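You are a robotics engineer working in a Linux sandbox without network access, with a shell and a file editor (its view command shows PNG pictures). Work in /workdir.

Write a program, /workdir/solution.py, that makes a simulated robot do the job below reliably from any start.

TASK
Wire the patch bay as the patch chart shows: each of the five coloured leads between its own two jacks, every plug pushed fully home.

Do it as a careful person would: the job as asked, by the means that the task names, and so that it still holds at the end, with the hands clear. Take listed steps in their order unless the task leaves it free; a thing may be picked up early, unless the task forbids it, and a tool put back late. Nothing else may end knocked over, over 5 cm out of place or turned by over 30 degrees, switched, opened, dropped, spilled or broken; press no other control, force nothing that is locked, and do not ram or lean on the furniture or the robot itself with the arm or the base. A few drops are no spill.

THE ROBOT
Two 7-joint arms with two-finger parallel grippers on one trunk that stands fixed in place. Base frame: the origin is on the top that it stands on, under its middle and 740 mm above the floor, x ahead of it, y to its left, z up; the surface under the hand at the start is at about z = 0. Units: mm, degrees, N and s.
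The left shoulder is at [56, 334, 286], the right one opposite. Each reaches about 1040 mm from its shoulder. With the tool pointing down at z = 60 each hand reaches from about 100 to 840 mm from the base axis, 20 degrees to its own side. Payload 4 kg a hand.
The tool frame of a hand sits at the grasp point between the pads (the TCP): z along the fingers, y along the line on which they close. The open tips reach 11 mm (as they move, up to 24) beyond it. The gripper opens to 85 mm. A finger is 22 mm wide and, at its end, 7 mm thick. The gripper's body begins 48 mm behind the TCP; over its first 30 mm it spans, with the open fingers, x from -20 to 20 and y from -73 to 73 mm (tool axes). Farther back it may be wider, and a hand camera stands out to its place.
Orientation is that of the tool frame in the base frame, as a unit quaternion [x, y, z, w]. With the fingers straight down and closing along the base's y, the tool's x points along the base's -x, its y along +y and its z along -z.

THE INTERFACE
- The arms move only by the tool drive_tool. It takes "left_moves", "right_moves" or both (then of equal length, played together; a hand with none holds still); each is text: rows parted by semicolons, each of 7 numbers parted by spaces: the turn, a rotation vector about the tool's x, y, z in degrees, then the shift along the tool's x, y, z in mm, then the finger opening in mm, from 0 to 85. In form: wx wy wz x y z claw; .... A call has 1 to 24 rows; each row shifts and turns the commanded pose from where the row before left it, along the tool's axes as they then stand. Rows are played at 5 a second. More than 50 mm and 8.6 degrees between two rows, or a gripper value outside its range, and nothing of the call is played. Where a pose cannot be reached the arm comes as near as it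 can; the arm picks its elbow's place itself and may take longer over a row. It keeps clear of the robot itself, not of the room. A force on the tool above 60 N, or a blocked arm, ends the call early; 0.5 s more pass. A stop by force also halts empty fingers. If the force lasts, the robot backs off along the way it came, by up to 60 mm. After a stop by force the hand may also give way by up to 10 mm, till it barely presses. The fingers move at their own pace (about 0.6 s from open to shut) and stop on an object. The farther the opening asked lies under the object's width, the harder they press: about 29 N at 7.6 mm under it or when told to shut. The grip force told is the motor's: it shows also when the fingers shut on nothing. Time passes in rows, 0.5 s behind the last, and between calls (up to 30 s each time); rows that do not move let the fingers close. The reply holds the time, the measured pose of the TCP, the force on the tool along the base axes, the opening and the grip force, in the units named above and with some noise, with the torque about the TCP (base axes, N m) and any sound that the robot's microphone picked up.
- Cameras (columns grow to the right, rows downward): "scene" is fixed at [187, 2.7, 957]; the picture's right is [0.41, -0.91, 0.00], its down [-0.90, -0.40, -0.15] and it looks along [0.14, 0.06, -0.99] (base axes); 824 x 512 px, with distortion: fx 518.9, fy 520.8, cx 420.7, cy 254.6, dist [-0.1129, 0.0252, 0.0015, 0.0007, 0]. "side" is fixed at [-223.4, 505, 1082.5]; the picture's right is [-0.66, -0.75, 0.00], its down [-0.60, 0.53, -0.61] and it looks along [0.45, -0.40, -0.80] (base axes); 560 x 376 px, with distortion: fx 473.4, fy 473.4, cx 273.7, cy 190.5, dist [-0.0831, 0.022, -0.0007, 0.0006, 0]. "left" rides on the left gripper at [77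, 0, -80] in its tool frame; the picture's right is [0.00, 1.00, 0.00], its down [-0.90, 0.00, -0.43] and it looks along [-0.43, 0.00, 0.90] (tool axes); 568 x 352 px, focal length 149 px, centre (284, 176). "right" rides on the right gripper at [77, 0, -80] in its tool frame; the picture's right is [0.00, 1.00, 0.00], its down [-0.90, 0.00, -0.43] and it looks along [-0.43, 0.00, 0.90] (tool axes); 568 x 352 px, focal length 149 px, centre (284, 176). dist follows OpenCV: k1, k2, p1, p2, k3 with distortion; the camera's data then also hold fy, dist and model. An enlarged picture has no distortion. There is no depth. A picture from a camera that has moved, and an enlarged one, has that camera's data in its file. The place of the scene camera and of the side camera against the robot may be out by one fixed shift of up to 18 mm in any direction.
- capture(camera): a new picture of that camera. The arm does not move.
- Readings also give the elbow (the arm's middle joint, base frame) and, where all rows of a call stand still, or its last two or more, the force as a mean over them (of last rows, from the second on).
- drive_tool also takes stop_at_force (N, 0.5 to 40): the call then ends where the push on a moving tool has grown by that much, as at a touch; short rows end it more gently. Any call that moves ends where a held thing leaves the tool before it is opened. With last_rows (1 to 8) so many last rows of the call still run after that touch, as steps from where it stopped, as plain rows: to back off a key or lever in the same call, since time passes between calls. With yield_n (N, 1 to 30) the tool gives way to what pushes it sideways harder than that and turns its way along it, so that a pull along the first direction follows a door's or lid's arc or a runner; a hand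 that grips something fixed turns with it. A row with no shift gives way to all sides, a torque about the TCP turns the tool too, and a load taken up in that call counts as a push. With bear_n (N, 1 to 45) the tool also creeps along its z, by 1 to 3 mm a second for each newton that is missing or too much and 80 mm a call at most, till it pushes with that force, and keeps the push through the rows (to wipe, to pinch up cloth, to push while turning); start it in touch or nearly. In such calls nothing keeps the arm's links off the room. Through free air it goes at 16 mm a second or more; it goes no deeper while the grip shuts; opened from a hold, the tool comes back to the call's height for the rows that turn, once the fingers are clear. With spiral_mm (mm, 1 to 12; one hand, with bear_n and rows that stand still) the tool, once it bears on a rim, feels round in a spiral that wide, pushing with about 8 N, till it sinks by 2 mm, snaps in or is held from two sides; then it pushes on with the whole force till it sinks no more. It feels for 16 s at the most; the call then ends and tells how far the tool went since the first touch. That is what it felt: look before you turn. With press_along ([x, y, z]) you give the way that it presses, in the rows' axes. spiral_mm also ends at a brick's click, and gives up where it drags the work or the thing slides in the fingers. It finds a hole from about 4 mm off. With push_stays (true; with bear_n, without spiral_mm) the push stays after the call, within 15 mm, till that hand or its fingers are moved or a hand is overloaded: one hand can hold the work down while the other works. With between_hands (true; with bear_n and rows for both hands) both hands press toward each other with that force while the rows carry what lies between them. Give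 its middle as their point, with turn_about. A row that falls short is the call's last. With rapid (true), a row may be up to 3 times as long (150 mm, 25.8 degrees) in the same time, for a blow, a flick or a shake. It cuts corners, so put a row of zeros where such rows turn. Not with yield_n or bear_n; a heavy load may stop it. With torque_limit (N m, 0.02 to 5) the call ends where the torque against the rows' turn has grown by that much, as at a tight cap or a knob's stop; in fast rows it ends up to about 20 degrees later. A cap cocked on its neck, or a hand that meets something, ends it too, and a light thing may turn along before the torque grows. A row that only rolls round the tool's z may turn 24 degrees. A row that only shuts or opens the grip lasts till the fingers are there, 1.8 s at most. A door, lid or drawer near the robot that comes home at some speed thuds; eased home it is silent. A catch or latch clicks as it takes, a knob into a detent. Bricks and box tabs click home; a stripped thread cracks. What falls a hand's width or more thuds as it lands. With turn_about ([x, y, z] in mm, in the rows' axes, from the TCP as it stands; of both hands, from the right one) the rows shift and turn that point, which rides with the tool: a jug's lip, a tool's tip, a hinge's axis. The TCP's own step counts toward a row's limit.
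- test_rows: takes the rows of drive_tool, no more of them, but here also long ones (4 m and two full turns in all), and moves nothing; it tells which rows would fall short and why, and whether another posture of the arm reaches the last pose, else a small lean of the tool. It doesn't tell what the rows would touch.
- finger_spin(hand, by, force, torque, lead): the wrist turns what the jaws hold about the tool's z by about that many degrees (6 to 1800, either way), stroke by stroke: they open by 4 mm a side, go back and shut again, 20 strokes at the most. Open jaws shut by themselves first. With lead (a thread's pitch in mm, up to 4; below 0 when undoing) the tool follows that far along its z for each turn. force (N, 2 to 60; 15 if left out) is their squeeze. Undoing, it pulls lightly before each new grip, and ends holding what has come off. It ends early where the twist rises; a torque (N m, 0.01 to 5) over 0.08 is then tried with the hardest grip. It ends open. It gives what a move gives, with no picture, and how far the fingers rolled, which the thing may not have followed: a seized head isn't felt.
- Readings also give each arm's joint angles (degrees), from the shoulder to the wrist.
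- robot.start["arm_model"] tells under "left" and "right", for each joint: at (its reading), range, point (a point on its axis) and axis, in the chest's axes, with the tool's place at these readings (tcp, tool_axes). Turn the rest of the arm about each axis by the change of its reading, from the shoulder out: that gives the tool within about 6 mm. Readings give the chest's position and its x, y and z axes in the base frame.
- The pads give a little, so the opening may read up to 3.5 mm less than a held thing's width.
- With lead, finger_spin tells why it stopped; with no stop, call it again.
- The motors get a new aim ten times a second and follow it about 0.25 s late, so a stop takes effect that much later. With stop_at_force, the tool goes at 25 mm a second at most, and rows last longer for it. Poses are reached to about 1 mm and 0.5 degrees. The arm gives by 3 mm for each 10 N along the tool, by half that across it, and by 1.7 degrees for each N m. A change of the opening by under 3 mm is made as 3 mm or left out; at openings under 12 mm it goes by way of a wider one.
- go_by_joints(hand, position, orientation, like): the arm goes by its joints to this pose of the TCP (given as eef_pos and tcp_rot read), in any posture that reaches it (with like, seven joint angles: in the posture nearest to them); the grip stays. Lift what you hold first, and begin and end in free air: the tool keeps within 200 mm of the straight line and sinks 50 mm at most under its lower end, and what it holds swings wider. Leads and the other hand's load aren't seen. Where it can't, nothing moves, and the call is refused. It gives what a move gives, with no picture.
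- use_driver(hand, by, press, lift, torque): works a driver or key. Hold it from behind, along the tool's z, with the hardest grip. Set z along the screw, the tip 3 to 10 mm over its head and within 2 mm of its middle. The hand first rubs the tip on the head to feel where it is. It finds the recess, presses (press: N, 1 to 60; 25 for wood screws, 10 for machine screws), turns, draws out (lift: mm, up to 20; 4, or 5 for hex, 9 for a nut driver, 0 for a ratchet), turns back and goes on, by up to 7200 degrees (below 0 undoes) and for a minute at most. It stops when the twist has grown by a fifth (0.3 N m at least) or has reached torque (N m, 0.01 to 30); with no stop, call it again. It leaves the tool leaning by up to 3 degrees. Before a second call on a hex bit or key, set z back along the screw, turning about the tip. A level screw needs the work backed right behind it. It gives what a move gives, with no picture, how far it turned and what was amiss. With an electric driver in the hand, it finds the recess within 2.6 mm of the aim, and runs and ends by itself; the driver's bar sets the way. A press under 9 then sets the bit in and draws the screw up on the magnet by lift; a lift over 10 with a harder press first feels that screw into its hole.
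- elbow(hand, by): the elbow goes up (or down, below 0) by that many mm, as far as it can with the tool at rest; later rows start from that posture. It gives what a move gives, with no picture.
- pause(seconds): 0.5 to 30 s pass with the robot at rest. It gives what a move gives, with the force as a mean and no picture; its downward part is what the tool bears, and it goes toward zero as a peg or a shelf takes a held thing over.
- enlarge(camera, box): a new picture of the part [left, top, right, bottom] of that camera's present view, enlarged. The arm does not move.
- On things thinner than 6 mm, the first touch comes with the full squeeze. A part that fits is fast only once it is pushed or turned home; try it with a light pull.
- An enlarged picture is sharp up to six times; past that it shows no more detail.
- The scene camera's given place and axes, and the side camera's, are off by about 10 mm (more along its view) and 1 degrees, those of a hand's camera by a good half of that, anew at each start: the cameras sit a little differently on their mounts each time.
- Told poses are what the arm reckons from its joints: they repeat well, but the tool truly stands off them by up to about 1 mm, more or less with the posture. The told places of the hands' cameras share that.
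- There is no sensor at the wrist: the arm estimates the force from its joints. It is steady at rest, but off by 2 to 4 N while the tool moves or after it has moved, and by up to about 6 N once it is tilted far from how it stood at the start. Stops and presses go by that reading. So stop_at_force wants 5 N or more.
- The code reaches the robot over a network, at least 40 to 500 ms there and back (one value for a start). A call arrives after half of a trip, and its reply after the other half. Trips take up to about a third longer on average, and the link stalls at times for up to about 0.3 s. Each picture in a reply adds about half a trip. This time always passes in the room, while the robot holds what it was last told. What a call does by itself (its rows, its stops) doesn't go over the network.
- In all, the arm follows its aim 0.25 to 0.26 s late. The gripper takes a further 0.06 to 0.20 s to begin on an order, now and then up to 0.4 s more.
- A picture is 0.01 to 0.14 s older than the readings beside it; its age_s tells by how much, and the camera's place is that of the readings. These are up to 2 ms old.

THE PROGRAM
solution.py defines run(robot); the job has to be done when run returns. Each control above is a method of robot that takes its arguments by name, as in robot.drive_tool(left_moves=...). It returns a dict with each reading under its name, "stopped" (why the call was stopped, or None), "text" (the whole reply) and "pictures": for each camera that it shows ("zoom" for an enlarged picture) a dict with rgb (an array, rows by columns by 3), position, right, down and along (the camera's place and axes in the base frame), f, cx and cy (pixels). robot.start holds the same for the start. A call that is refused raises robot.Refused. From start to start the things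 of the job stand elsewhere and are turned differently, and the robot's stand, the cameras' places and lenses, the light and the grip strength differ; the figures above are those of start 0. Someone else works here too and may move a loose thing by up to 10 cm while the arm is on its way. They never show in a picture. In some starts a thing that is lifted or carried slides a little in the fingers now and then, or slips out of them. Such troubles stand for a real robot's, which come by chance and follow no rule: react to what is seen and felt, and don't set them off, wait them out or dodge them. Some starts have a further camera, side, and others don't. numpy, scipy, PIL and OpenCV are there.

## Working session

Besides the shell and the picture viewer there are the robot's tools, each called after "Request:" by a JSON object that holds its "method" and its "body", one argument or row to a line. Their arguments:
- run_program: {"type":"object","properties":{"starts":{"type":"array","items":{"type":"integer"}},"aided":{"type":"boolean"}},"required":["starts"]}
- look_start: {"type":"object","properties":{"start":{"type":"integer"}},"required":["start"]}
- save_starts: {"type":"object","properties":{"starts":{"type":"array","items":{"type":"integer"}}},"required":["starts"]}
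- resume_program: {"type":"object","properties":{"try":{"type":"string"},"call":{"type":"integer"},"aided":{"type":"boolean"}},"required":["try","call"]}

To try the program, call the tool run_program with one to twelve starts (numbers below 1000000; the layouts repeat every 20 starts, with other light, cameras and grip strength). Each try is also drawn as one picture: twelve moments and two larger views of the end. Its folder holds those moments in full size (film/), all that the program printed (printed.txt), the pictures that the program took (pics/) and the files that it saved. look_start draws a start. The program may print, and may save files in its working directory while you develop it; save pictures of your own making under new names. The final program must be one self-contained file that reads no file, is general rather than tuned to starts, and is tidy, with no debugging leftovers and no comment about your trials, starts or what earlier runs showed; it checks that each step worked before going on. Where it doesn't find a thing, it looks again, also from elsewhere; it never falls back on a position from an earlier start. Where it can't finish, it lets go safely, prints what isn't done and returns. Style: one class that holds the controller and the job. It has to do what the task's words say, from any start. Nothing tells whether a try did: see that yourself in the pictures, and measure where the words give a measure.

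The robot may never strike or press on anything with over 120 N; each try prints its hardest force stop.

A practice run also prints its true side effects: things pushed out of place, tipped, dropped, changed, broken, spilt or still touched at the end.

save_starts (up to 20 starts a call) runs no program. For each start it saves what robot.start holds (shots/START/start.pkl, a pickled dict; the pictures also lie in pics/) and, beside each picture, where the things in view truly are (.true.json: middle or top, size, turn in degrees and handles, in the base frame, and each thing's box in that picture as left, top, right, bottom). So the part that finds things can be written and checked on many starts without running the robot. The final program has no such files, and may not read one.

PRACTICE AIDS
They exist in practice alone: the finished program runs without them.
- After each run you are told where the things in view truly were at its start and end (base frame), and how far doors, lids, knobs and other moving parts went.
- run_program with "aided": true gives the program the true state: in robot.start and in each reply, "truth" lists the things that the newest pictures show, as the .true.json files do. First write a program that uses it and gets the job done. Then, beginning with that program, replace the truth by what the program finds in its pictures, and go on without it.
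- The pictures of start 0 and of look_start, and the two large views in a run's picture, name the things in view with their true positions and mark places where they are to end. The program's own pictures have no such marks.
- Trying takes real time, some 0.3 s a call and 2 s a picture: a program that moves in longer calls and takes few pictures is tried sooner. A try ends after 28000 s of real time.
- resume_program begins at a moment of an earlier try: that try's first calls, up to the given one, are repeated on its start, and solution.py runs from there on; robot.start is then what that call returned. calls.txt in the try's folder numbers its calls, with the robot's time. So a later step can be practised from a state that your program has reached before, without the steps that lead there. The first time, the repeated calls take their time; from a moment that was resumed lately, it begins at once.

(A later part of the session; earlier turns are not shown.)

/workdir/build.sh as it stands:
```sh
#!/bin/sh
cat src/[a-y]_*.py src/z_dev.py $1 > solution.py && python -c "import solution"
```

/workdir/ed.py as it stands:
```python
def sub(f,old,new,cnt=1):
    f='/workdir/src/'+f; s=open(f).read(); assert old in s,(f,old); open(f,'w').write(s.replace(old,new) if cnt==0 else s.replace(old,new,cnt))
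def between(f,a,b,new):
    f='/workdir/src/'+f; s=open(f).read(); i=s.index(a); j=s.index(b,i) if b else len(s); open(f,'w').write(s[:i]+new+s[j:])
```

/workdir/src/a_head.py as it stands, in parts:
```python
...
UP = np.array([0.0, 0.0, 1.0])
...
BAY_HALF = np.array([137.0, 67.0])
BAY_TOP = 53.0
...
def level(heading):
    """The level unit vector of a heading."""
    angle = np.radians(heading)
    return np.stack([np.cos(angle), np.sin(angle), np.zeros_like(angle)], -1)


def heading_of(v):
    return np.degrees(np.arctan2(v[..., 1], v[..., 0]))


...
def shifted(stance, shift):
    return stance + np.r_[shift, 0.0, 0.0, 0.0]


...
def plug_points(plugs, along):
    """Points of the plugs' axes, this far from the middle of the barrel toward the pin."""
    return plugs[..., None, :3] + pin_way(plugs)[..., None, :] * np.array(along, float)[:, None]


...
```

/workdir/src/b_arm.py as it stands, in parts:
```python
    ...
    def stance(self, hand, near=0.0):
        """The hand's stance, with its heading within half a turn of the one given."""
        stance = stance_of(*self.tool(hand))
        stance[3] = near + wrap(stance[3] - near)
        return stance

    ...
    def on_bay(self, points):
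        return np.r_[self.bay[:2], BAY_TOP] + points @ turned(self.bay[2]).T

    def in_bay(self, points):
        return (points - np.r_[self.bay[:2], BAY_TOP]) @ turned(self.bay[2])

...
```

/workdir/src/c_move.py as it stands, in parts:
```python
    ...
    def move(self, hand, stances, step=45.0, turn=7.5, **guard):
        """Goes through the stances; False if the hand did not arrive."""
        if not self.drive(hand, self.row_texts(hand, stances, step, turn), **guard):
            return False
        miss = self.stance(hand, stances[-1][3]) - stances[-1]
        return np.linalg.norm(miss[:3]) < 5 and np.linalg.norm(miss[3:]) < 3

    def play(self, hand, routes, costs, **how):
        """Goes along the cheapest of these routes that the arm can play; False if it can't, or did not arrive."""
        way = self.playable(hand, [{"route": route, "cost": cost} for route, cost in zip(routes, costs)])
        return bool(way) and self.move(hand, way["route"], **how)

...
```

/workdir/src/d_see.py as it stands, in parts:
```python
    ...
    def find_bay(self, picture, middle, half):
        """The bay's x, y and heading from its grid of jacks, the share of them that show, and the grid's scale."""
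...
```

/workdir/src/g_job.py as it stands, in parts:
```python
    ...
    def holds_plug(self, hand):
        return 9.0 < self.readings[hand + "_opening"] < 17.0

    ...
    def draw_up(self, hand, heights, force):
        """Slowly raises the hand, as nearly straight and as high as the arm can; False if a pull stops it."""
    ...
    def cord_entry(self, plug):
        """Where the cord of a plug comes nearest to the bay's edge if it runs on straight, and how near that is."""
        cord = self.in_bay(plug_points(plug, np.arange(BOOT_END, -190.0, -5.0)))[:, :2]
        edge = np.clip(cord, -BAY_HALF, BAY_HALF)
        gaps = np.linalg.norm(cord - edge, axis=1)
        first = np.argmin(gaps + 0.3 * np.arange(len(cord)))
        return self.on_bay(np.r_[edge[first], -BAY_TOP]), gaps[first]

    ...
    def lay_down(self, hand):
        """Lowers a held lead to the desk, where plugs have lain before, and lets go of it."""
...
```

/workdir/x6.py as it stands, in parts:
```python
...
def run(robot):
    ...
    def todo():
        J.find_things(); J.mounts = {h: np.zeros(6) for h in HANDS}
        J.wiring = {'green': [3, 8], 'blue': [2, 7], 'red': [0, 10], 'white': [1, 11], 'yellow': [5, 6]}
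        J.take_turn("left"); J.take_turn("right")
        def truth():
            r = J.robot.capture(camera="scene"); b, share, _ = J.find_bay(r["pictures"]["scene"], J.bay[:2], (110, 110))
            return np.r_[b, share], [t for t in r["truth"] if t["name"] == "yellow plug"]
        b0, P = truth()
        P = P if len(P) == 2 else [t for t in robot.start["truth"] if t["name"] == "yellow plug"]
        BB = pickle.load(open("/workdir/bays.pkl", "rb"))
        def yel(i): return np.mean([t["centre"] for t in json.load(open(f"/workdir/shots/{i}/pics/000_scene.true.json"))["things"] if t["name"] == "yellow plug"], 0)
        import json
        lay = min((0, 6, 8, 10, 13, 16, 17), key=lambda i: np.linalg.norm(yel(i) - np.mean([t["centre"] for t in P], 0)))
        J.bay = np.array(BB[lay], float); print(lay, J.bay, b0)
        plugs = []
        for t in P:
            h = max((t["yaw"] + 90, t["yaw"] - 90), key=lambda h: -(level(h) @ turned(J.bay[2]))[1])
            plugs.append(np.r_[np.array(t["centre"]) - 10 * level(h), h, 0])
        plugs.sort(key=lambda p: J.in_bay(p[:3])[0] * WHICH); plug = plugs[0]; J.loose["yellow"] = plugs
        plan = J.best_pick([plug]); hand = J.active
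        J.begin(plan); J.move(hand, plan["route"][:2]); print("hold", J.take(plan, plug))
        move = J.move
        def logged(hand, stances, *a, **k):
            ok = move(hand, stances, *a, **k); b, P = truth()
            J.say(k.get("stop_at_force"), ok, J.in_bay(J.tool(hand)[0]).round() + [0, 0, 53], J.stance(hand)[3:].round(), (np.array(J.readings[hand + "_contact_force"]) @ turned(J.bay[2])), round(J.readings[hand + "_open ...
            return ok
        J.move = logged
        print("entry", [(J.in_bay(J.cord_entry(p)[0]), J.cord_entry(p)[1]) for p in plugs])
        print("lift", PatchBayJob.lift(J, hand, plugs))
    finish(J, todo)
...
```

Request:
{"method": "run_program", "body": {
  "starts": [10,16,8,13],
  "aided": true
}}

```text
start 10: the program ran to its end; ended at 79 s after 33 calls; force stops 0; side effects: none; picture: runs/030_start10/film.png
truly, at the start (base frame, mm): red patch lead middle [408.0, 343.0, 3.0]; red plug middle [287.0, 359.0, 7.0], turned -88.0 degrees; red plug middle [288.0, 319.0, 7.0], turned -88.0 degrees; yellow patch lead middle [273.0, -88.0, 3.0]; yellow plug middle [152.0, -74.0, 7.0], turned -87.0 degrees; yellow plug middle [154.0, -114.0, 7.0], turned -87.0 degrees; blue patch lead middle [324.0, -189.0, 3.0]; blue plug middle [203.0, -182.0, 7.0], turned -84.0 degrees; blue plug middle [207.0, -222.0, 7.0], turned -84.0 degrees; green patch lead middle [431.0, 74.0, 3.0]; green plug middle [411.0, -47.0, 7.0], turned 0.0 degrees; green plug middle [451.0, -47.0, 7.0], turned 0.0 degrees; white patch lead middle [427.0, 240.0, 3.0]; white plug middle [324.0, 264.0, 7.0], turned -94.0 degrees; white plug middle [320.0, 224.0, 7.0], turned -94.0 degrees; patch bay middle [312.0, 38.0, 27.0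], turned -86.0 degrees
truly, at the end (base frame, mm): red patch lead middle [408.0, 343.0, 3.0]; red plug middle [287.0, 359.0, 7.0], turned -88.0 degrees; red plug middle [288.0, 319.0, 7.0], turned -88.0 degrees; yellow patch lead middle [249.0, -96.0, 4.0]; yellow plug middle [173.0, -157.0, 9.0], turned -39.0 degrees; yellow plug middle [134.0, -115.0, 7.0], turned -94.0 degrees; blue patch lead middle [324.0, -189.0, 3.0]; blue plug middle [203.0, -182.0, 7.0], turned -84.0 degrees; blue plug middle [207.0, -222.0, 7.0], turned -84.0 degrees; green patch lead middle [431.0, 74.0, 3.0]; green plug middle [411.0, -47.0, 7.0], turned 0.0 degrees; green plug middle [451.0, -47.0, 7.0], turned 0.0 degrees; white patch lead middle [427.0, 240.0, 3.0]; white plug middle [324.0, 264.0, 7.0], turned -94.0 degrees; white plug middle [320.0, 224.0, 7.0], turned -94.0 degrees; patch bay middle [303.0, 41.0, 27.0], turned -90.0 degrees
10 [312.  38. -86.] [293.8  49.5 -86.    1. ]
[4 t25 r45]  pick right cost 1.5 angle 55.0 roll 0.0 head -91 
hold [-1.7  0.  22.7 55.   0. ]
entry [(array([102.4, -64.4, -53. ]), np.float64(0.0)), (array([137. , -65.2, -53. ]), np.float64(5.4058106509616835))]
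[11 t39 r60] 6 False [ 101. -142.   50.] [-177.    0.   35.] [-0.7  4.  -3. ] 14 bay [0.2 0.5 0. ] [0.9] [[101, -163, -21], [141, -168, -46]]
[13 t42 r67] 5 False [ 101. -145.   79.] [-177.   -0.   34.] [-2.2  2.5 -1.9] 14 bay [-10.2   3.5  -4.5] [0.9] [[101, -163, 10], [142, -182, -46]]
[15 t44 r73] 12 True [ 100. -143.  101.] [-177.   -0.   35.] [-2.1  4.2 -7.4] 14 bay [-14.8   5.   -7.5] [0.9] [[100, -162, 34], [143, -188, -46]]
[17 t48 r80] None True [ 101. -146.   54.] [-177.    0.   35.] [-1.1 -0.7  1.6] 14 bay [-14.8   5.   -7.5] [0.9] [[101, -165, -13], [143, -189, -46]]
[19 t51 r87] 6 False [ 111. -170.   61.] [-170.   -0.   34.] [-2.7  3.6 -1.4] 14 bay [-14.8   5.   -7.5] [1.] [[113, -189, -7], [143, -189, -46]]
[21 t57 r103] 6 False [ 109. -106.   98.] [-171.    0.   35.] [ 0.1 -1.4 -0.1] 14 bay [-11.8   3.5  -4.5] [0.9] [[111, -124, 31], [143, -189, -46]]
[23 t59 r110] 5 False [ 108. -105.  113.] [-170.    0.   35.] [-2.   0.4 -2. ] 14 bay [-10.2   3.5  -4.5] [0.8] [[110, -124, 45], [143, -189, -46]]
[25 t62 r117] 12 True [ 108. -104.  137.] [-170.    0.   34.] [-3.4  2.5 -7.5] 14 bay [-8.8 41.  -4.5] [0.8] [[110, -124, 68], [143, -188, -46]]
[27 t65 r126] None True [ 109. -105.   89.] [-171.    0.   35.] [-0.2  1.3  2.5] 14 bay [-8.8 42.5 -4.5] [0.8] [[110, -126, 21], [143, -188, -46]]
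[29 t70 r139] 6 False [ 127. -165.   80.] [-159.   -0.   34.] [-2.4  3.9 -0.6] 13 bay [-8.8  2.  -4.5] [1.] [[133, -184, 10], [143, -188, -46]]
[31 t75 r156] 6 True [107. -80. 110.] [-160.    0.   35.] [-0.8 -0.8  0.7] 13 bay [-8.8 42.5 -4.5] [0.8] [[113, -101, 40], [143, -188, -46]]
[33 t78 r163] 5 False [107. -80. 145.] [-160.    0.   35.] [-1.2  1.2 -0.6] 0 bay [-10.2   3.5  -4.5] [0.8] [[185, -152, -44], [140, -188, -46]]
lift False
[33 t78 r163] END seated 0 places 0

start 16: the program ran to its end; ended at 175 s after 65 calls; force stops 0; side effects: pb yellow lead a is still touched; picture: runs/030_start16/film.png
truly, at the start (base frame, mm): red patch lead middle [402.0, 354.0, 3.0]; red plug middle [280.0, 361.0, 7.0], turned -84.0 degrees; red plug middle [285.0, 321.0, 7.0], turned -84.0 degrees; yellow patch lead middle [233.0, -109.0, 3.0]; yellow plug middle [111.0, -107.0, 7.0], turned -81.0 degrees; yellow plug middle [117.0, -147.0, 7.0], turned -82.0 degrees; blue patch lead middle [416.0, -313.0, 3.0]; blue plug middle [328.0, -228.0, 7.0], turned -125.0 degrees; blue plug middle [306.0, -261.0, 7.0], turned -125.0 degrees; green patch lead middle [453.0, 53.0, 3.0]; green plug middle [388.0, -47.0, 7.0], turned -30.0 degrees; green plug middle [423.0, -67.0, 7.0], turned -30.0 degrees; white patch lead middle [426.0, 237.0, 3.0]; white plug middle [324.0, 282.0, 7.0], turned -83.0 degrees; white plug middle [329.0, 242.0, 7.0], turned -83.0 degrees; patch chart middle [585.0, 111.0, 133.0], turned -89.0 degrees
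truly, at the end (base frame, mm): red patch lead middle [402.0, 354.0, 3.0]; red plug middle [280.0, 361.0, 7.0], turned -84.0 degrees; red plug middle [285.0, 321.0, 7.0], turned -84.0 degrees; yellow patch lead middle [244.0, -51.0, 301.0]; yellow plug middle [187.0, -103.0, 457.0], turned -67.0 degrees; yellow plug middle [247.0, -45.0, 111.0], turned 14.0 degrees; blue patch lead middle [416.0, -313.0, 3.0]; blue plug middle [328.0, -228.0, 7.0], turned -125.0 degrees; blue plug middle [306.0, -261.0, 7.0], turned -125.0 degrees; green patch lead middle [453.0, 53.0, 3.0]; green plug middle [388.0, -47.0, 7.0], turned -30.0 degrees; green plug middle [423.0, -67.0, 7.0], turned -30.0 degrees; white patch lead middle [426.0, 237.0, 3.0]; white plug middle [324.0, 282.0, 7.0], turned -83.0 degrees; white plug middle [329.0, 242.0, 7.0], turned -83.0 degrees
] [[135, -99, 41], [185, -193, -46]]
[33 t75 r145] 5 False [130. -80. 119.] [-161.    0.   35.] [-0.1 -1.8 -2.2] 14 bay [-10.5   3.5  -3. ] [0.9] [[135, -99, 52], [185, -193, -46]]
[35 t77 r151] 12 True [129. -80. 144.] [-161.    0.   35.] [-0.1 -1.2 -3.4] 14 bay [-6.   2.  -1.5] [0.9] [[135, -99, 77], [185, -193, -46]]
[37 t81 r159] None True [129. -80.  95.] [-161.    0.   35.] [-0.3 -1.2  1.2] 14 bay [-6.   2.  -1.5] [0.9] [[135, -98, 28], [185, -193, -46]]
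[39 t87 r175] 6 False [244. -76.  79.] [-161.   -0.   35.] [-4.   0.7 -1.1] 14 bay [-6.   2.  -1.5] [1.] [[249, -94, 12], [185, -193, -46]]
[41 t94 r192] 6 True [129. -80. 110.] [-161.   -0.   35.] [ 0.4 -0.2  0. ] 14 bay [-6.   2.  -1.5] [0.9] [[135, -99, 44], [185, -193, -46]]
[43 t98 r201] 5 False [129. -79. 167.] [-161.   -0.   35.] [-0.7  0.2 -1.9] 14 bay [-6.   2.  -1.5] [0.9] [[135, -98, 100], [185, -193, -46]]
[45 t100 r207] 12 True [129. -80. 191.] [-161.   -0.   34.] [-0.1  0.3 -6.6] 14 bay [-9.   3.5 -3. ] [0.9] [[134, -99, 124], [188, -189, -46]]
[47 t104 r215] None True [129. -81. 143.] [-161.   -0.   35.] [-1.2  0.5  1.9] 14 bay [-9.   3.5 -3. ] [0.9] [[134, -100, 76], [188, -189, -46]]
[49 t111 r229] 6 False [268. -74. 100.] [-161.   -0.   34.] [-2.9 -0.2 -2.1] 14 bay [-9.   3.5 -3. ] [1.] [[274, -92, 33], [189, -186, -46]]
[51 t118 r242] 6 True [129. -82. 109.] [-161.    0.   35.] [ 0.6 -1.7 -0.4] 14 bay [-9.   3.5 -3. ] [0.9] [[135, -101, 42], [190, -187, -46]]
[53 t124 r252] 5 False [129. -82. 196.] [-161.    1.   35.] [-0.8  0.4 -2.9] 14 bay [-9.   3.5 -3. ] [0.9] [[135, -100, 129], [191, -187, -46]]
[55 t126 r257] 12 True [129. -82. 222.] [-161.    1.   35.] [-1.6 -0.5 -1.3] 14 bay [-9.   3.5 -3. ] [1.] [[135, -101, 155], [216, -191, -46]]
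[57 t130 r264] None True [129. -82. 171.] [-161.    1.   35.] [-0.8  0.4  0.1] 14 bay [-9.   3.5 -3. ] [0.9] [[135, -101, 104], [214, -191, -46]]
[59 t143 r289] 6 True [400. -70.  60.] [-161.   -0.   35.] [-1.6 -1.1  1.8] 14 bay [-9.   3.5 -3. ] [1.] [[406, -89, -7], [215, -192, -46]]
[61 t156 r315] 6 True [129. -80. 109.] [-161.    0.   35.] [ 0.3 -0.7 -0.4] 14 bay [-9.   3.5 -3. ] [0.9] [[135, -99, 42], [195, -185, -46]]
[63 t167 r337] 5 True [128. -81. 331.] [-161.   -0.   35.] [-0.7 -1.5 -1.7] 14 bay [-9.   3.5 -3. ] [1.] [[134, -99, 263], [165, -133, -29]]
[65 t174 r353] 12 True [129. -80. 480.] [-161.    0.    0.] [ 1.5  0.2 -2.6] 14 bay [-9.   3.5 -3. ] [1.] [[131, -89, 404], [100, -25, 57]]
lift True
[65 t174 r353] END seated 0 places 0

start 8: the program ran to its end; ended at 190 s after 91 calls; force stops 0; side effects: pb yellow lead a is still touched; picture: runs/030_start8/film.png
truly, at the start (base frame, mm): red patch lead middle [511.0, 418.0, 3.0]; red plug middle [462.0, 529.0, 7.0], turned -146.0 degrees; red plug middle [428.0, 507.0, 7.0], turned -146.0 degrees; yellow patch lead middle [268.0, 207.0, 3.0]; yellow plug middle [163.0, 269.0, 7.0], turned -111.0 degrees; yellow plug middle [148.0, 232.0, 7.0], turned -112.0 degrees; blue patch lead middle [191.0, 16.0, 3.0]; blue plug middle [138.0, 125.0, 7.0], turned -145.0 degrees; blue plug middle [106.0, 102.0, 7.0], turned -145.0 degrees; green patch lead middle [481.0, 166.0, 3.0]; green plug middle [382.0, 95.0, 7.0], turned -45.0 degrees; green plug middle [410.0, 67.0, 7.0], turned -45.0 degrees; white patch lead middle [418.0, 394.0, 4.0]; white plug middle [322.0, 430.0, 7.0], turned -126.0 degrees; white plug middle [299.0, 398.0, 7.0], turned -126.0 degrees; patch chart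 middle [527.0, -20.0, 133.0], turned -131.0 degrees
truly, at the end (base frame, mm): red patch lead middle [511.0, 418.0, 3.0]; red plug middle [462.0, 529.0, 7.0], turned -147.0 degrees; red plug middle [429.0, 507.0, 7.0], turned -146.0 degrees; yellow patch lead middle [248.0, 189.0, 16.0]; yellow plug middle [231.0, 247.0, 95.0], turned -103.0 degrees; yellow plug middle [157.0, 140.0, 7.0], turned -110.0 degrees; blue patch lead middle [191.0, 16.0, 3.0]; blue plug middle [137.0, 124.0, 7.0], turned -143.0 degrees; blue plug middle [106.0, 102.0, 7.0], turned -145.0 degrees; green patch lead middle [481.0, 166.0, 3.0]; green plug middle [382.0, 95.0, 7.0], turned -45.0 degrees; green plug middle [410.0, 67.0, 7.0], turned -45.0 degrees; white patch lead middle [419.0, 394.0, 4.0]; white plug middle [322.0, 429.0, 7.0], turned -126.0 degrees; white plug middle [299.0, 399.0, 7.0], turned -126.0 degrees; patch bay middle [381.0, 248.0, 27.0], turned -140.0 degrees
  35.] [-0.4  1.   1.1] 13 bay [ 4.5 -7.   4.5] [0.5] [[108, -98, 76], [231, -72, -46]]
[59 t112 r259] 6 False [ 201. -147.  105.] [159.  -0.  34.] [-3.4  2.4 -2.4] 14 bay [ 3.  -7.   4.5] [1.] [[209, -162, 37], [230, -72, -46]]
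[61 t118 r271] 6 True [101. -83. 110.] [159.   0.  35.] [-0.2 -0.6 -0.1] 14 bay [87.  75.5  4.5] [0.5] [[109, -99, 43], [230, -72, -46]]
[63 t122 r279] 5 False [100. -84. 176.] [159.   0.  35.] [ 0.3  0.1 -2.3] 13 bay [31.5 20.   4.5] [0.5] [[108, -98, 109], [231, -71, -46]]
[65 t124 r285] 12 True [101. -83. 199.] [159.   0.  34.] [ -1.2   2.1 -10. ] 14 bay [ 4.5 -7.   4.5] [0.5] [[109, -99, 131], [232, -67, -46]]
[67 t128 r292] None True [101. -84. 151.] [159.   0.  35.] [-0.9  1.   1.4] 14 bay [ 1.5 -8.5  4.5] [0.5] [[110, -100, 83], [231, -67, -46]]
[69 t135 r306] 6 False [ 208. -151.  108.] [159.  -0.  34.] [-1.1  2.8 -1.3] 14 bay [ 3.  -7.   4.5] [1.] [[216, -166, 40], [231, -66, -46]]
[71 t141 r319] 6 True [ 99. -82. 109.] [159.   0.  35.] [ 0.3 -0.8  0. ] 14 bay [87.  75.5  4.5] [0.5] [[107, -97, 42], [231, -66, -46]]
[73 t146 r330] 5 False [100. -83. 186.] [159.   0.  35.] [ 0.2  0.4 -2.2] 14 bay [ 4.5 -7.   4.5] [0.5] [[108, -98, 118], [233, -64, -46]]
[75 t148 r336] 12 True [ 99. -83. 208.] [158.   0.  34.] [ -1.1   0.9 -11.2] 14 bay [31.5 24.5  1.5] [0.5] [[108, -99, 139], [233, -63, -46]]
[77 t151 r345] None True [ 99. -84. 161.] [159.   0.  35.] [0.1 0.  1.4] 14 bay [61.5 51.5  1.5] [0.5] [[108, -99, 92], [233, -64, -46]]
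[79 t158 r361] 6 False [ 212. -154.  110.] [159.   0.  34.] [-1.6  0.3 -1.8] 14 bay [1.5 0.5 0. ] [1.] [[220, -168, 42], [233, -64, -46]]
[81 t165 r374] 6 True [ 99. -82. 109.] [159.   0.  35.] [ 1.6 -0.9 -0.5] 14 bay [61.5 51.5  1.5] [0.5] [[107, -97, 41], [233, -64, -46]]
[83 t170 r384] 5 False [100. -82. 189.] [159.   0.  35.] [-0.9  0.5 -2. ] 14 bay [61.5 51.5  1.5] [0.5] [[107, -96, 121], [235, -63, -46]]
[85 t172 r390] 12 True [ 99. -82. 211.] [158.   0.  34.] [ -1.1   1.5 -11.9] 14 bay [ 0. -1.  0.] [0.5] [[107, -97, 142], [235, -63, -46]]
[87 t175 r399] None True [ 99. -83. 164.] [159.   0.  35.] [-0.7 -0.2  0.1] 14 bay [61.5 51.5  0. ] [0.5] [[107, -98, 95], [233, -63, -46]]
[89 t183 r417] 6 False [ 221. -160.  106.] [158.  -0.  34.] [-2.7  2.3 -1.2] 14 bay [1.5 0.5 0. ] [1.] [[228, -174, 38], [234, -64, -46]]
[91 t190 r432] 6 True [101. -83. 110.] [159.   0.  35.] [ 1.  -1.6 -0.2] 14 bay [31.5 26.   1.5] [0.5] [[108, -97, 42], [234, -64, -46]]
lift False
[91 t190 r432] END seated 0 places 0

start 13: the program ran to its end; ended at 152 s after 55 calls; force stops 0; side effects: pb yellow lead a is still touched; picture: runs/030_start13/film.png
truly, at the start (base frame, mm): red patch lead middle [520.0, 455.0, 3.0]; red plug middle [450.0, 553.0, 7.0], turned -140.0 degrees; red plug middle [419.0, 527.0, 7.0], turned -140.0 degrees; yellow patch lead middle [237.0, 192.0, 3.0]; yellow plug middle [209.0, 310.0, 7.0], turned -158.0 degrees; yellow plug middle [172.0, 295.0, 7.0], turned -158.0 degrees; blue patch lead middle [204.0, -1.0, 3.0]; blue plug middle [164.0, 114.0, 7.0], turned -151.0 degrees; blue plug middle [129.0, 95.0, 7.0], turned -152.0 degrees; green patch lead middle [514.0, 168.0, 3.0]; green plug middle [408.0, 108.0, 7.0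], turned -51.0 degrees; green plug middle [433.0, 77.0, 7.0], turned -51.0 degrees; white patch lead middle [574.0, 352.0, 3.0]; white plug middle [487.0, 438.0, 7.0], turned -126.0 degrees; white plug middle [464.0, 406.0, 7.0], turned -126.0 degrees; patch bay middle [383.0, 243.0, 27.0], turned -131.0 degrees
truly, at the end (base frame, mm): red patch lead middle [520.0, 455.0, 3.0]; red plug middle [450.0, 553.0, 7.0], turned -140.0 degrees; red plug middle [419.0, 527.0, 7.0], turned -140.0 degrees; yellow patch lead middle [274.0, 180.0, 311.0]; yellow plug middle [221.0, 211.0, 465.0], turned -123.0 degrees; yellow plug middle [266.0, 181.0, 125.0], turned -105.0 degrees; blue patch lead middle [213.0, -5.0, 3.0]; blue plug middle [253.0, 123.0, 7.0], turned 172.0 degrees; blue plug middle [129.0, 95.0, 7.0], turned -151.0 degrees; green patch lead middle [514.0, 168.0, 3.0]; green plug middle [408.0, 108.0, 7.0], turned -51.0 degrees; green plug middle [433.0, 77.0, 7.0], turned -51.0 degrees; white patch lead middle [574.0, 352.0, 3.0]; white plug middle [487.0, 438.0, 7.0], turned -126.0 degrees; white plug middle [464.0, 406.0, 7.0], turned -126.0 degrees
.  35.] [-1.3 -3.7 -2.5] 14 bay [ -9.   21.  -10.5] [0.7] [[123, -102, 41], [76, -246, -46]]
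[23 t57 r109] 5 False [127. -80. 143.] [127.   0.  35.] [-0.1 -0.8 -1.8] 14 bay [-4.5 10.5 -4.5] [0.6] [[123, -101, 74], [76, -247, -46]]
[25 t59 r115] 12 True [127. -80. 165.] [127.   0.  35.] [ 0.7 -0.8 -7.3] 14 bay [-3.   4.5 -3. ] [0.6] [[123, -101, 98], [81, -240, -46]]
[27 t62 r123] None True [127. -80. 116.] [127.   0.  34.] [0.  0.  1.8] 14 bay [52.5 64.5 -3. ] [0.7] [[123, -101, 48], [81, -240, -46]]
[29 t69 r142] 6 False [ 215. -168.   88.] [146.  -0.  34.] [-3.5  1.  -1.8] 14 bay [-3.  6. -3.] [0.8] [[218, -190, 20], [81, -240, -46]]
[31 t76 r159] 6 True [127. -79. 110.] [145.   0.  34.] [ 1.1 -3.   0.5] 14 bay [24.  34.5 -3. ] [0.6] [[131, -100, 43], [81, -240, -46]]
[33 t79 r167] 5 False [128. -80. 164.] [145.  -0.  34.] [-0.3  0.1 -1.5] 14 bay [52.5 63.  -3. ] [0.4] [[130, -101, 96], [81, -240, -46]]
[35 t81 r172] 12 True [127. -80. 188.] [145.  -0.  35.] [-0.8  0.8 -6.6] 14 bay [ 0.  -3.   1.5] [0.4] [[130, -101, 121], [101, -224, -46]]
[37 t84 r178] None True [127. -79. 139.] [145.   0.  34.] [-0.9  0.1  1.6] 14 bay [0. 0. 0.] [0.5] [[131, -100, 71], [100, -223, -46]]
[39 t92 r196] 6 False [ 228. -181.   95.] [146.  -0.  34.] [-2.5 -0.5  0.2] 14 bay [ 0.  -3.   1.5] [1.] [[232, -203, 28], [101, -223, -46]]
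[41 t99 r211] 6 True [127. -79. 111.] [145.   0.  34.] [ 1.  -0.1 -0.3] 14 bay [25.5 28.5  0. ] [0.5] [[131, -100, 43], [101, -223, -46]]
[43 t104 r220] 5 False [128. -80. 190.] [145.   0.  35.] [ 0.   0.1 -2.4] 14 bay [ 0.  -3.   1.5] [0.4] [[132, -101, 122], [107, -221, -46]]
[45 t106 r225] 12 True [128. -78. 216.] [146.   0.  35.] [ 0.2 -1.5 -1.3] 14 bay [ 1.5 -7.5  3. ] [0.4] [[131, -100, 149], [155, -221, -45]]
[47 t109 r231] None True [128. -79. 165.] [146.   0.  35.] [0.1 1.3 1. ] 14 bay [27.  24.   4.5] [0.4] [[131, -101, 98], [156, -221, -46]]
[49 t122 r254] 6 True [ 314. -267.   60.] [146.   0.  35.] [-1.   0.7 -0.2] 14 bay [ 1.5 -7.5  3. ] [1.] [[317, -289, -7], [137, -225, -46]]
[51 t134 r277] 6 True [126. -78. 111.] [145.   0.  35.] [ 0.8 -0.3 -1.2] 14 bay [ 3. -6.  3.] [0.5] [[129, -100, 43], [128, -213, -46]]
[53 t144 r298] 5 True [127. -79. 330.] [146.   0.  35.] [-0.1  0.2 -2.5] 14 bay [-24.  -37.5   4.5] [0.3] [[130, -101, 262], [129, -120, -24]]
[55 t152 r312] 12 True [127. -80. 479.] [146.   0.  35.] [-0.9  0.1 -2.4] 14 bay [ 1.5 -7.5  3. ] [0.7] [[130, -101, 412], [124, -47, 72]]
lift True
[55 t152 r312] END seated 0 places 0
```

```bash
cd /workdir; head -c 6500 runs/030_start8/printed.txt; ls runs/030_start8/pics | head -100 | tr '\n' ' '; python - <<'E'
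import cv2,glob,numpy as np
fs=sorted(glob.glob('/workdir/runs/030_start8/pics/*_scene.png'))
print(len(fs))
T=[cv2.resize(cv2.imread(f)[130:380,220:470],None,fx=1.9,fy=1.9,interpolation=cv2.INTER_CUBIC) for f in fs[1:60:4]][:12]
while len(T)%4: T.append(T[0]*0)
cv2.imwrite('/workdir/v/a.png',np.vstack([np.hstack(T[i:i+4]) for i in range(0,len(T),4)]))
E
```

```text
8 [ 376.2  244.2 -139.2] [ 367.2  258.8 -140.     1. ]
[4 t19 r41]  pick right cost 1.4 angle 55.0 roll 0.0 head -62 
hold [-1.7  0.  22.7 55.   0. ]
entry [(array([ 96.6, -67. , -53. ]), np.float64(0.21900454102605238)), (array([136. , -52.6, -53. ]), np.float64(0.0))]
[11 t30 r53] 6 False [ 134. -137.   44.] [159.   0.  35.] [-1.6  1.9 -2.8] 14 bay [ 0.  -1.   1.5] [0.7] [[145, -156, -29], [181, -140, -46]]
[13 t32 r58] 5 False [ 133. -134.   57.] [159.   0.  34.] [-1.8  2.1 -1.4] 14 bay [1.5 0.5 1.5] [0.7] [[142, -153, -13], [181, -140, -46]]
[15 t34 r64] 12 True [ 131. -131.   79.] [158.   1.  34.] [-4.   6.7 -6.9] 14 bay [61.5 53.   0. ] [0.7] [[141, -149, 11], [180, -139, -46]]
[17 t37 r70] None False [ 133. -136.   33.] [159.   1.  35.] [ 1.2 -1.4  3. ] 14 bay [60.  51.5  0. ] [0.7] [[144, -154, -35], [180, -139, -46]]
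[19 t40 r77] 6 False [ 140. -136.   58.] [159.   0.  34.] [-2.2  2.  -1.2] 14 bay [0.  0.5 0. ] [0.7] [[149, -155, -10], [180, -139, -46]]
[21 t45 r88] 6 False [104. -90. 105.] [159.   0.  35.] [-0.4  0.3 -3.3] 14 bay [30. 26.  0.] [0.5] [[114, -109, 37], [180, -139, -46]]
[23 t47 r95] 5 False [105. -91. 107.] [159.   0.  35.] [-0.2 -0.5 -2.7] 14 bay [30. 26.  0.] [0.5] [[114, -109, 41], [180, -139, -46]]
[25 t49 r101] 12 True [104. -90. 131.] [159.   0.  34.] [-1.5  2.4 -8.7] 13 bay [30.  24.5  1.5] [0.5] [[113, -107, 64], [179, -136, -46]]
[27 t52 r112] None True [105. -91.  83.] [159.   0.  35.] [-0.1 -1.1  2.5] 13 bay [60.  51.5  1.5] [0.5] [[114, -107, 16], [179, -136, -46]]
[29 t56 r123] 6 False [ 155. -122.   77.] [159.  -0.  34.] [-2.6  1.  -0.9] 14 bay [ 1.5 -1.   1.5] [0.8] [[163, -137, 10], [179, -136, -46]]
[31 t60 r136] 6 True [ 99. -82. 110.] [159.   0.  34.] [ 0.9 -0.4 -2.2] 14 bay [60.  51.5  1.5] [0.5] [[108, -99, 43], [179, -136, -46]]
[33 t63 r142] 5 False [100. -82. 131.] [159.  -0.  34.] [-0.1  1.1 -3.3] 13 bay [60.  51.5  1.5] [0.5] [[109, -99, 63], [179, -136, -46]]
[35 t65 r151] 12 True [ 99. -83. 155.] [159.   0.  34.] [-1.   1.8 -9.3] 13 bay [31.5 23.   3. ] [0.5] [[108, -99, 87], [186, -122, -46]]
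[37 t68 r160] None True [100. -83. 106.] [159.   0.  35.] [-1.3 -0.9  1.4] 13 bay [60.  50.   1.5] [0.5] [[108, -100, 39], [187, -121, -46]]
[39 t73 r171] 6 False [ 168. -126.   92.] [158.  -0.  34.] [-2.8  0.9 -2.2] 13 bay [ 1.5 -2.5  1.5] [0.9] [[176, -142, 25], [186, -122, -46]]
[41 t78 r184] 6 True [100. -82. 110.] [159.   0.  35.] [ 1.3  0.  -0.6] 13 bay [60.  50.   1.5] [0.5] [[108, -98, 43], [187, -121, -46]]
[43 t81 r191] 5 False [100. -82. 147.] [159.   0.  35.] [ 0.2 -0.7 -1.7] 13 bay [60.  50.   1.5] [0.5] [[108, -98, 80], [187, -121, -46]]
[45 t83 r197] 12 True [100. -82. 174.] [159.   0.  35.] [-1.1  1.5 -8.6] 13 bay [31.5 21.5  3. ] [0.5] [[108, -98, 106], [232, -80, -46]]
[47 t86 r204] None True [100. -83. 123.] [159.   0.  35.] [0.6 0.4 1.4] 13 bay [60.  48.5  3. ] [0.5] [[108, -100, 56], [232, -80, -46]]
[49 t91 r215] 6 False [ 181. -135.   99.] [159.   0.  35.] [-3.3  1.4 -1.7] 14 bay [ 1.5 -5.5  3. ] [1.] [[190, -151, 33], [232, -80, -46]]
[51 t96 r225] 6 True [100. -82. 110.] [159.   0.  35.] [ 0.8 -0.7 -0.2] 13 bay [60.  48.5  3. ] [0.5] [[108, -97, 43], [232, -80, -46]]
[53 t100 r233] 5 False [100. -82. 168.] [159.   0.  35.] [-1.1  1.2 -2.4] 13 bay [31.5 21.5  3. ] [0.5] [[108, -98, 101], [232, -80, -46]]
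[55 t102 r239] 12 True [100. -82. 191.] [159.   0.  34.] [-0.8  2.  -9.5] 13 bay [87.  75.5  4.5] [0.5] [[108, -98, 124], [231, -74, -46]]
[57 t105 r245] None True [100. -82. 144.] [159.   0.  35.] [-0.4  1.   1.1] 13 bay [ 4.5 -7.   4.5] [0.5] [[108, -98, 76], [231, -72, -46]]
[59 t112 r259] 6 False [ 201. -147.  105.] [159.  -0.  34.] [-3.4  2.4 -2.4] 14 bay [ 3.  -7.   4.5] [1.] [[209, -162, 37], [230, -72, -46]]
[61 t118 r271] 6 True [101. -83. 110.] [159.   0.  35.] [-0.2 -0.6 -0.1] 14 bay [87.  75.5  4.5] [0.5] [[109, -99, 43], [230, -72, -46]]
[63 t122 r279] 5 False [100. -84. 176.] [159.   0.  35.] [ 0.3  0.1 -2.3] 13 bay [31.5 20.   4.5] [0.5] [[108, -98, 109], [231, -71, -46]]
[65 t124 r285] 12 True [101. -83. 199.] [159.   0.  34.] [ -1.2   2.1 -10. ] 14 bay [ 4.5 -7.   4.5] [0.5] [[109, -99, 131], [232, -67, -46]]
[67 t128 r292] None True [101. -84. 151.] [159.   0.  35.] [-0.9  1.   1.4] 14 bay [ 1.5 -8.5  4.5] [0.5] [[110, -100, 83], [231, -67, -46]]
[69 t135 r306] 6 False [ 208. -151.  108.] [159.  -0.  34.] [-1.1  2.8 -1.3] 14 bay [ 3.  -7.   4.5] [1.] [[216, -166, 40], [231, -66, -46]]
[71 t141 r319] 6 True [ 99. -82. 109.] [159.   0.  35.] [ 0.3 -0.8  0. ] 14 bay [87.  75.5  4.5] [0.5] [[107, -97, 42], [231, -66, -46]]
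[73 t146 r330] 5 False [100. -83. 186.] [159.   0.  35.] [ 0.2  0.4 -2.2] 14 bay [ 4.5 -7.   4.5] [0.5] [[108, -98, 118], [233, -64, -46]]
[75 t148 r336] 12 True [ 99. -83. 208.] [158.   0.  34.] [ -1.1   0.9 -11.2] 14 bay [31.5 24.5  1.5] [0.5] [[108, -99, 139], [233, -63, -46]]
[77 t151 r345] None True [ 99. -84. 161.] [159.   0.  35.] [0.1 0.  1.4] 14 bay [61.5 51.5  1.5] [0.5] [[108, -99, 92], [233, -64, -46]]
[79 t158 r361] 6 False [ 212. -154.  110.] [159.   0.  34.] [-1.6  0.3 -1.8] 14 bay [1.5 0.5 0. ] [1.] [[220, -168, 42], [233, -64, -46]]
[81 t165 r374] 6 True [ 99. -82. 109.] [159.   0.  35.] [ 1.6 -0.9 -0.5] 14 bay [61.5 51.5  1.5] [0.5] [[107, -97, 41], [233, -64, -46]]
[83 t170 r384] 5 False [100. -82. 189.] [159.   0.  35.] [-0.9  0.5 -2. ] 14 bay [61.5 51.5  1.5] [0.5] [[107, -96, 121], [235, -63, -46]]
[85 t172 r390] 12 True [ 99. -82. 211.] [158.   0.  34.] [ -1.1   1.5 -11.9] 14 bay [ 0. -1.  0.] [0.5] [[107, -97, 142], [235, -63, -46]]
[87 t175 r399] None True [ 99. -83. 164.] [159.   0.  35.] [-0.7 -0.2  0.1] 14 bay [61.5 51.5  0. ] [0.5] [[107, -98, 95], [233, -63, -46]]
[89 t183 r417] 6 False [ 221. -160.  106.] [158.  -0.  34.] [-2.7  2.3 -1.2] 14 bay [1.5 0.5 0. ] [1.] [[228, -174, 38], [234, -64, -46]]
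[91 t190 r432] 6 True [101. -83. 110.] [159.   0.  35.] [ 1.  -1.6 -0.2] 14 bay [31.5 26.   1.5] [0.5] [[108, -97, 42], [234, -64, -46]]
lift False
[91 t190 r432] END seated 0 places 0
000_left.json 000_left.png 000_right.json 000_right.png 000_scene.json 000_scene.png 000_side.json 000_side.png 004_scene.json 004_scene.png 014_scene.json 014_scene.png 016_scene.json 016_scene.png 018_scene.json 018_scene.png 020_scene.json 020_scene.png 022_scene.json 022_scene.png 024_scene.json 024_scene.png 026_scene.json 026_scene.png 028_scene.json 028_scene.png 030_scene.json 030_scene.png 032_scene.json 032_scene.png 034_scene.json 034_scene.png 036_scene.json 036_scene.png 038_scene.json 038_scene.png 040_scene.json 040_scene.png 042_scene.json 042_scene.png 044_scene.json 044_scene.png 046_scene.json 046_scene.png 048_scene.json 048_scene.png 050_scene.json 050_scene.png 053_scene.json 053_scene.png 055_scene.json 055_scene.png 057_scene.json 057_scene.png 059_scene.json 059_scene.png 061_scene.json 061_scene.png 064_scene.json 064_scene.png 066_scene.json 066_scene.png 068_scene.json 068_scene.png 070_scene.json 070_scene.png 072_scene.json 072_scene.png 075_scene.json 075_scene.png 077_scene.json 077_scene.png 079_scene.json 079_scene.png 081_scene.json 081_scene.png 083_scene.json 083_scene.png 085_scene.json 085_scene.png 087_scene.json 087_scene.png 089_scene.json 089_scene.png 091_scene.json 091_scene.png 093_scene.json 093_scene.png 095_scene.json 095_scene.png 097_scene.json 097_scene.png 43
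```

View /workdir/runs/030_start8/film.png

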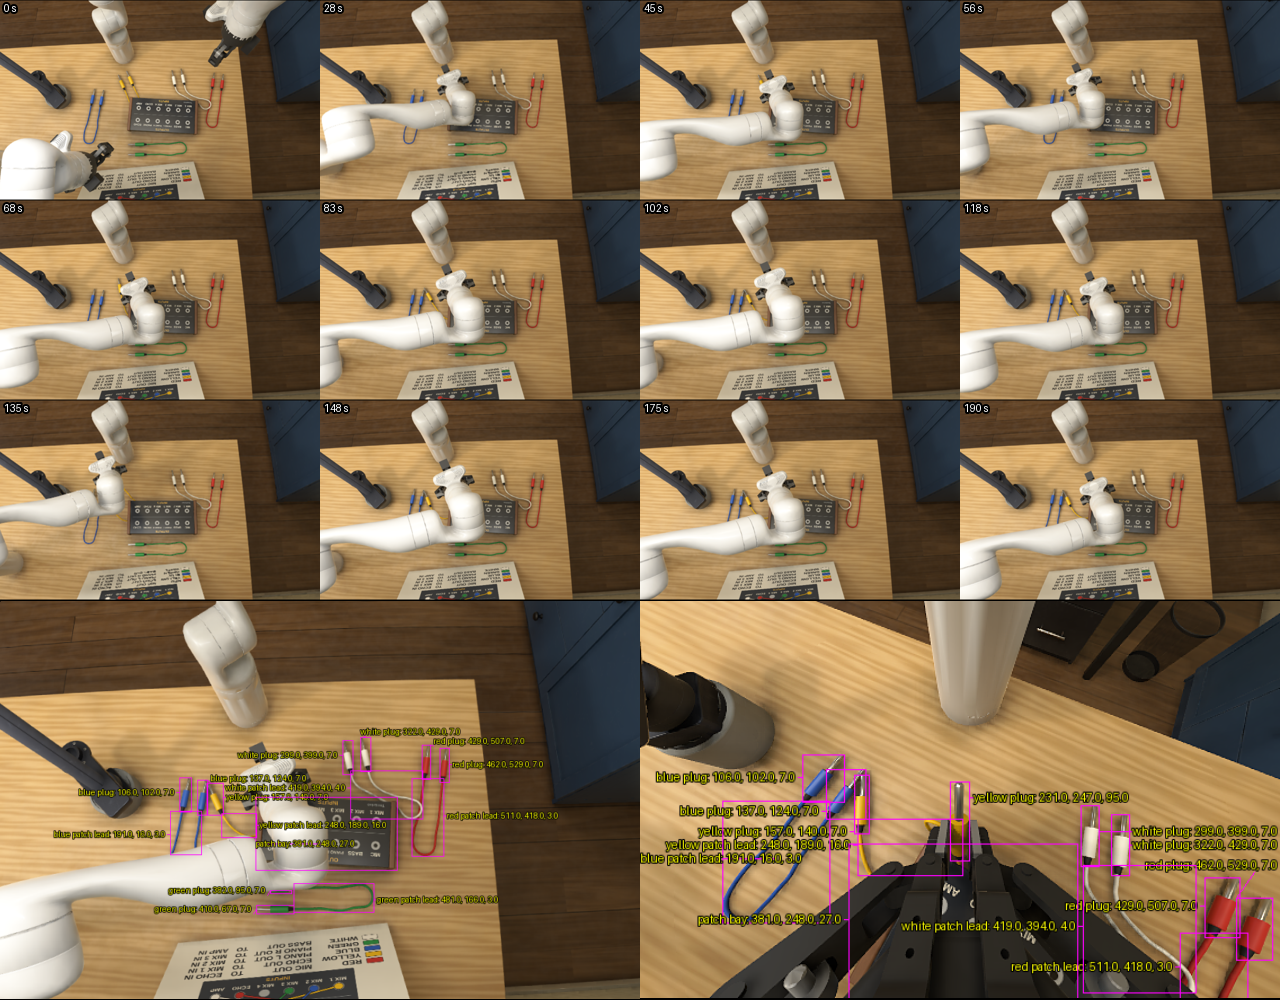

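```bash
cd /workdir; cat > /tmp/e1.py <<'E'
from ed import *
between('g_job.py','    def cord_entry(self, plug):','    def lay_down(self, hand):','''    def draw_along(self, hand, routes, costs, heading, force):
        """Draws a held lead gently through the cheapest of these lists of places, pin toward a heading if it can."""
        here, options, prices = self.stance(hand, heading), [], []
        for (places, cost), share, slant in product(zip(routes, costs), (0.0, 0.5, 1.0), (here[5], 0.0)):
            turn = share * (here[3] - heading)
            options.append([np.r_[place, heading + turn, 0.0, slant] for place in places])
            prices.append(cost + abs(turn) / 60 + abs(slant - here[5]) / 100)
        self.play(hand, options, prices, stop_at_force=force)

    def lift(self, hand, plug):
        """Draws up a lead whose held plug lay in this pose; whether it hangs free.

        A cord may run under the bay, even round a foot. A low pull away from the bay's middle draws
        out what is loose, and a short tug from right over the corner lifts the foot off the rest.
        """
        entry = np.clip(self.in_bay(plug_points(plug, [-110.0])[0])[:2], -BAY_HALF, BAY_HALF)
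        outward = self.bay[2] + heading_of(entry)
        edge, corner = (self.on_bay(np.r_[point, -BAY_TOP]) for point in (entry, np.sign(entry) * (BAY_HALF + 12)))
        pulls = list(product((90, 130), (300, 250, 200), range(-60, 61, 15)))
        for count in range(8):
            if self.draw_up(hand, (330.0, 280.0), 6):
                return self.draw_up(hand, (480.0, 420.0, 360.0), 12) and self.holds_plug(hand)
            if count:
                self.move(hand, [shifted(self.stance(hand), 25 * UP)], step=5.0, stop_at_force=12)
            self.move(hand, [shifted(self.stance(hand), -(45 if count else 12) * UP)], step=5.0)
            if not self.holds_plug(hand):
                break
            self.draw_along(hand, [[edge + far * level(outward + turn) + 55 * UP for far in ends] for *ends, turn in pulls],
                            [(near - far + 1.5 * abs(turn)) / 60 for near, far, turn in pulls], outward, 10)
            self.draw_along(hand, [[corner + height * UP] for height in (110, 135, 160)], range(3), outward, 6)
        return False

''')
E
PYTHONPATH=. python /tmp/e1.py; sed -i '/print("entry"/d; s/PatchBayJob.lift(J, hand, plugs)/PatchBayJob.lift(J, hand, plug)/' x6.py
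python - <<'E'
s=open('/workdir/x6.py').read()
s=s.replace('''b, share, _ = J.find_bay(r["pictures"]["scene"], J.bay[:2], (110, 110))
            return np.r_[b, share],''','''b, share = J.bay, 0
            return np.r_[b, share],''')
s=s.replace('''"bay", b[:3] - b0[:3], b[3:], [''','''[''').replace('J.stance(hand)[3:].round(), ','')
open('/workdir/x6.py','w').write(s)
E
./build.sh x6.py; cat /tmp/pall.txt | tail -22
```

```text
start 16
  order g0.2 b1.8 y0.2 r3.1 w3.4 81s
  green  l c0.6 a55 r0 h-32 FAILED TypeError("PatchBayJ  3s
  blue   r c0.9 a55 r0 h-128 FAILED TypeError("PatchBayJ  3s
  yellow r c1.0 a55 r0 h-84 FAILED TypeError("PatchBayJ  2s
  red    l c1.0 a55 r0 h-86 FAILED TypeError("PatchBayJ  4s
  white  l c1.3 a55 r0 h-86 FAILED TypeError("PatchBayJ  3s
start 17
  order g0.1 b2.2 r0.2 w2.5 y2.4 60s
  green  l c1.7 a55 r0 h12 FAILED TypeError("PatchBayJ  2s
  blue   r c0.6 a45 r0 h-74 FAILED TypeError("PatchBayJ  3s
  red    l c1.5 a55 r0 h-86 FAILED TypeError("PatchBayJ  3s
  white  l c2.4 a55 r0 h-102 FAILED TypeError("PatchBayJ  3s
  yellow r c5.2 a66 r0 h-62 FAILED TypeError("PatchBayJ  3s
start 18
  order g0.2 b0.9 r0.3 w2.6 y0.4 57s
  green  l c0.2 a45 r0 h8 FAILED TypeError("PatchBayJ  4s
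  blue   r c0.6 a45 r0 h-102 FAILED TypeError("PatchBayJ  1s
  red    l c1.1 a55 r0 h-86 FAILED TypeError("PatchBayJ  3s
  white  l c0.8 a45 r0 h-94 FAILED TypeError("PatchBayJ  2s
  yellow r c0.5 a45 r0 h-80 FAILED TypeError("PatchBayJ  1s
start 19
```

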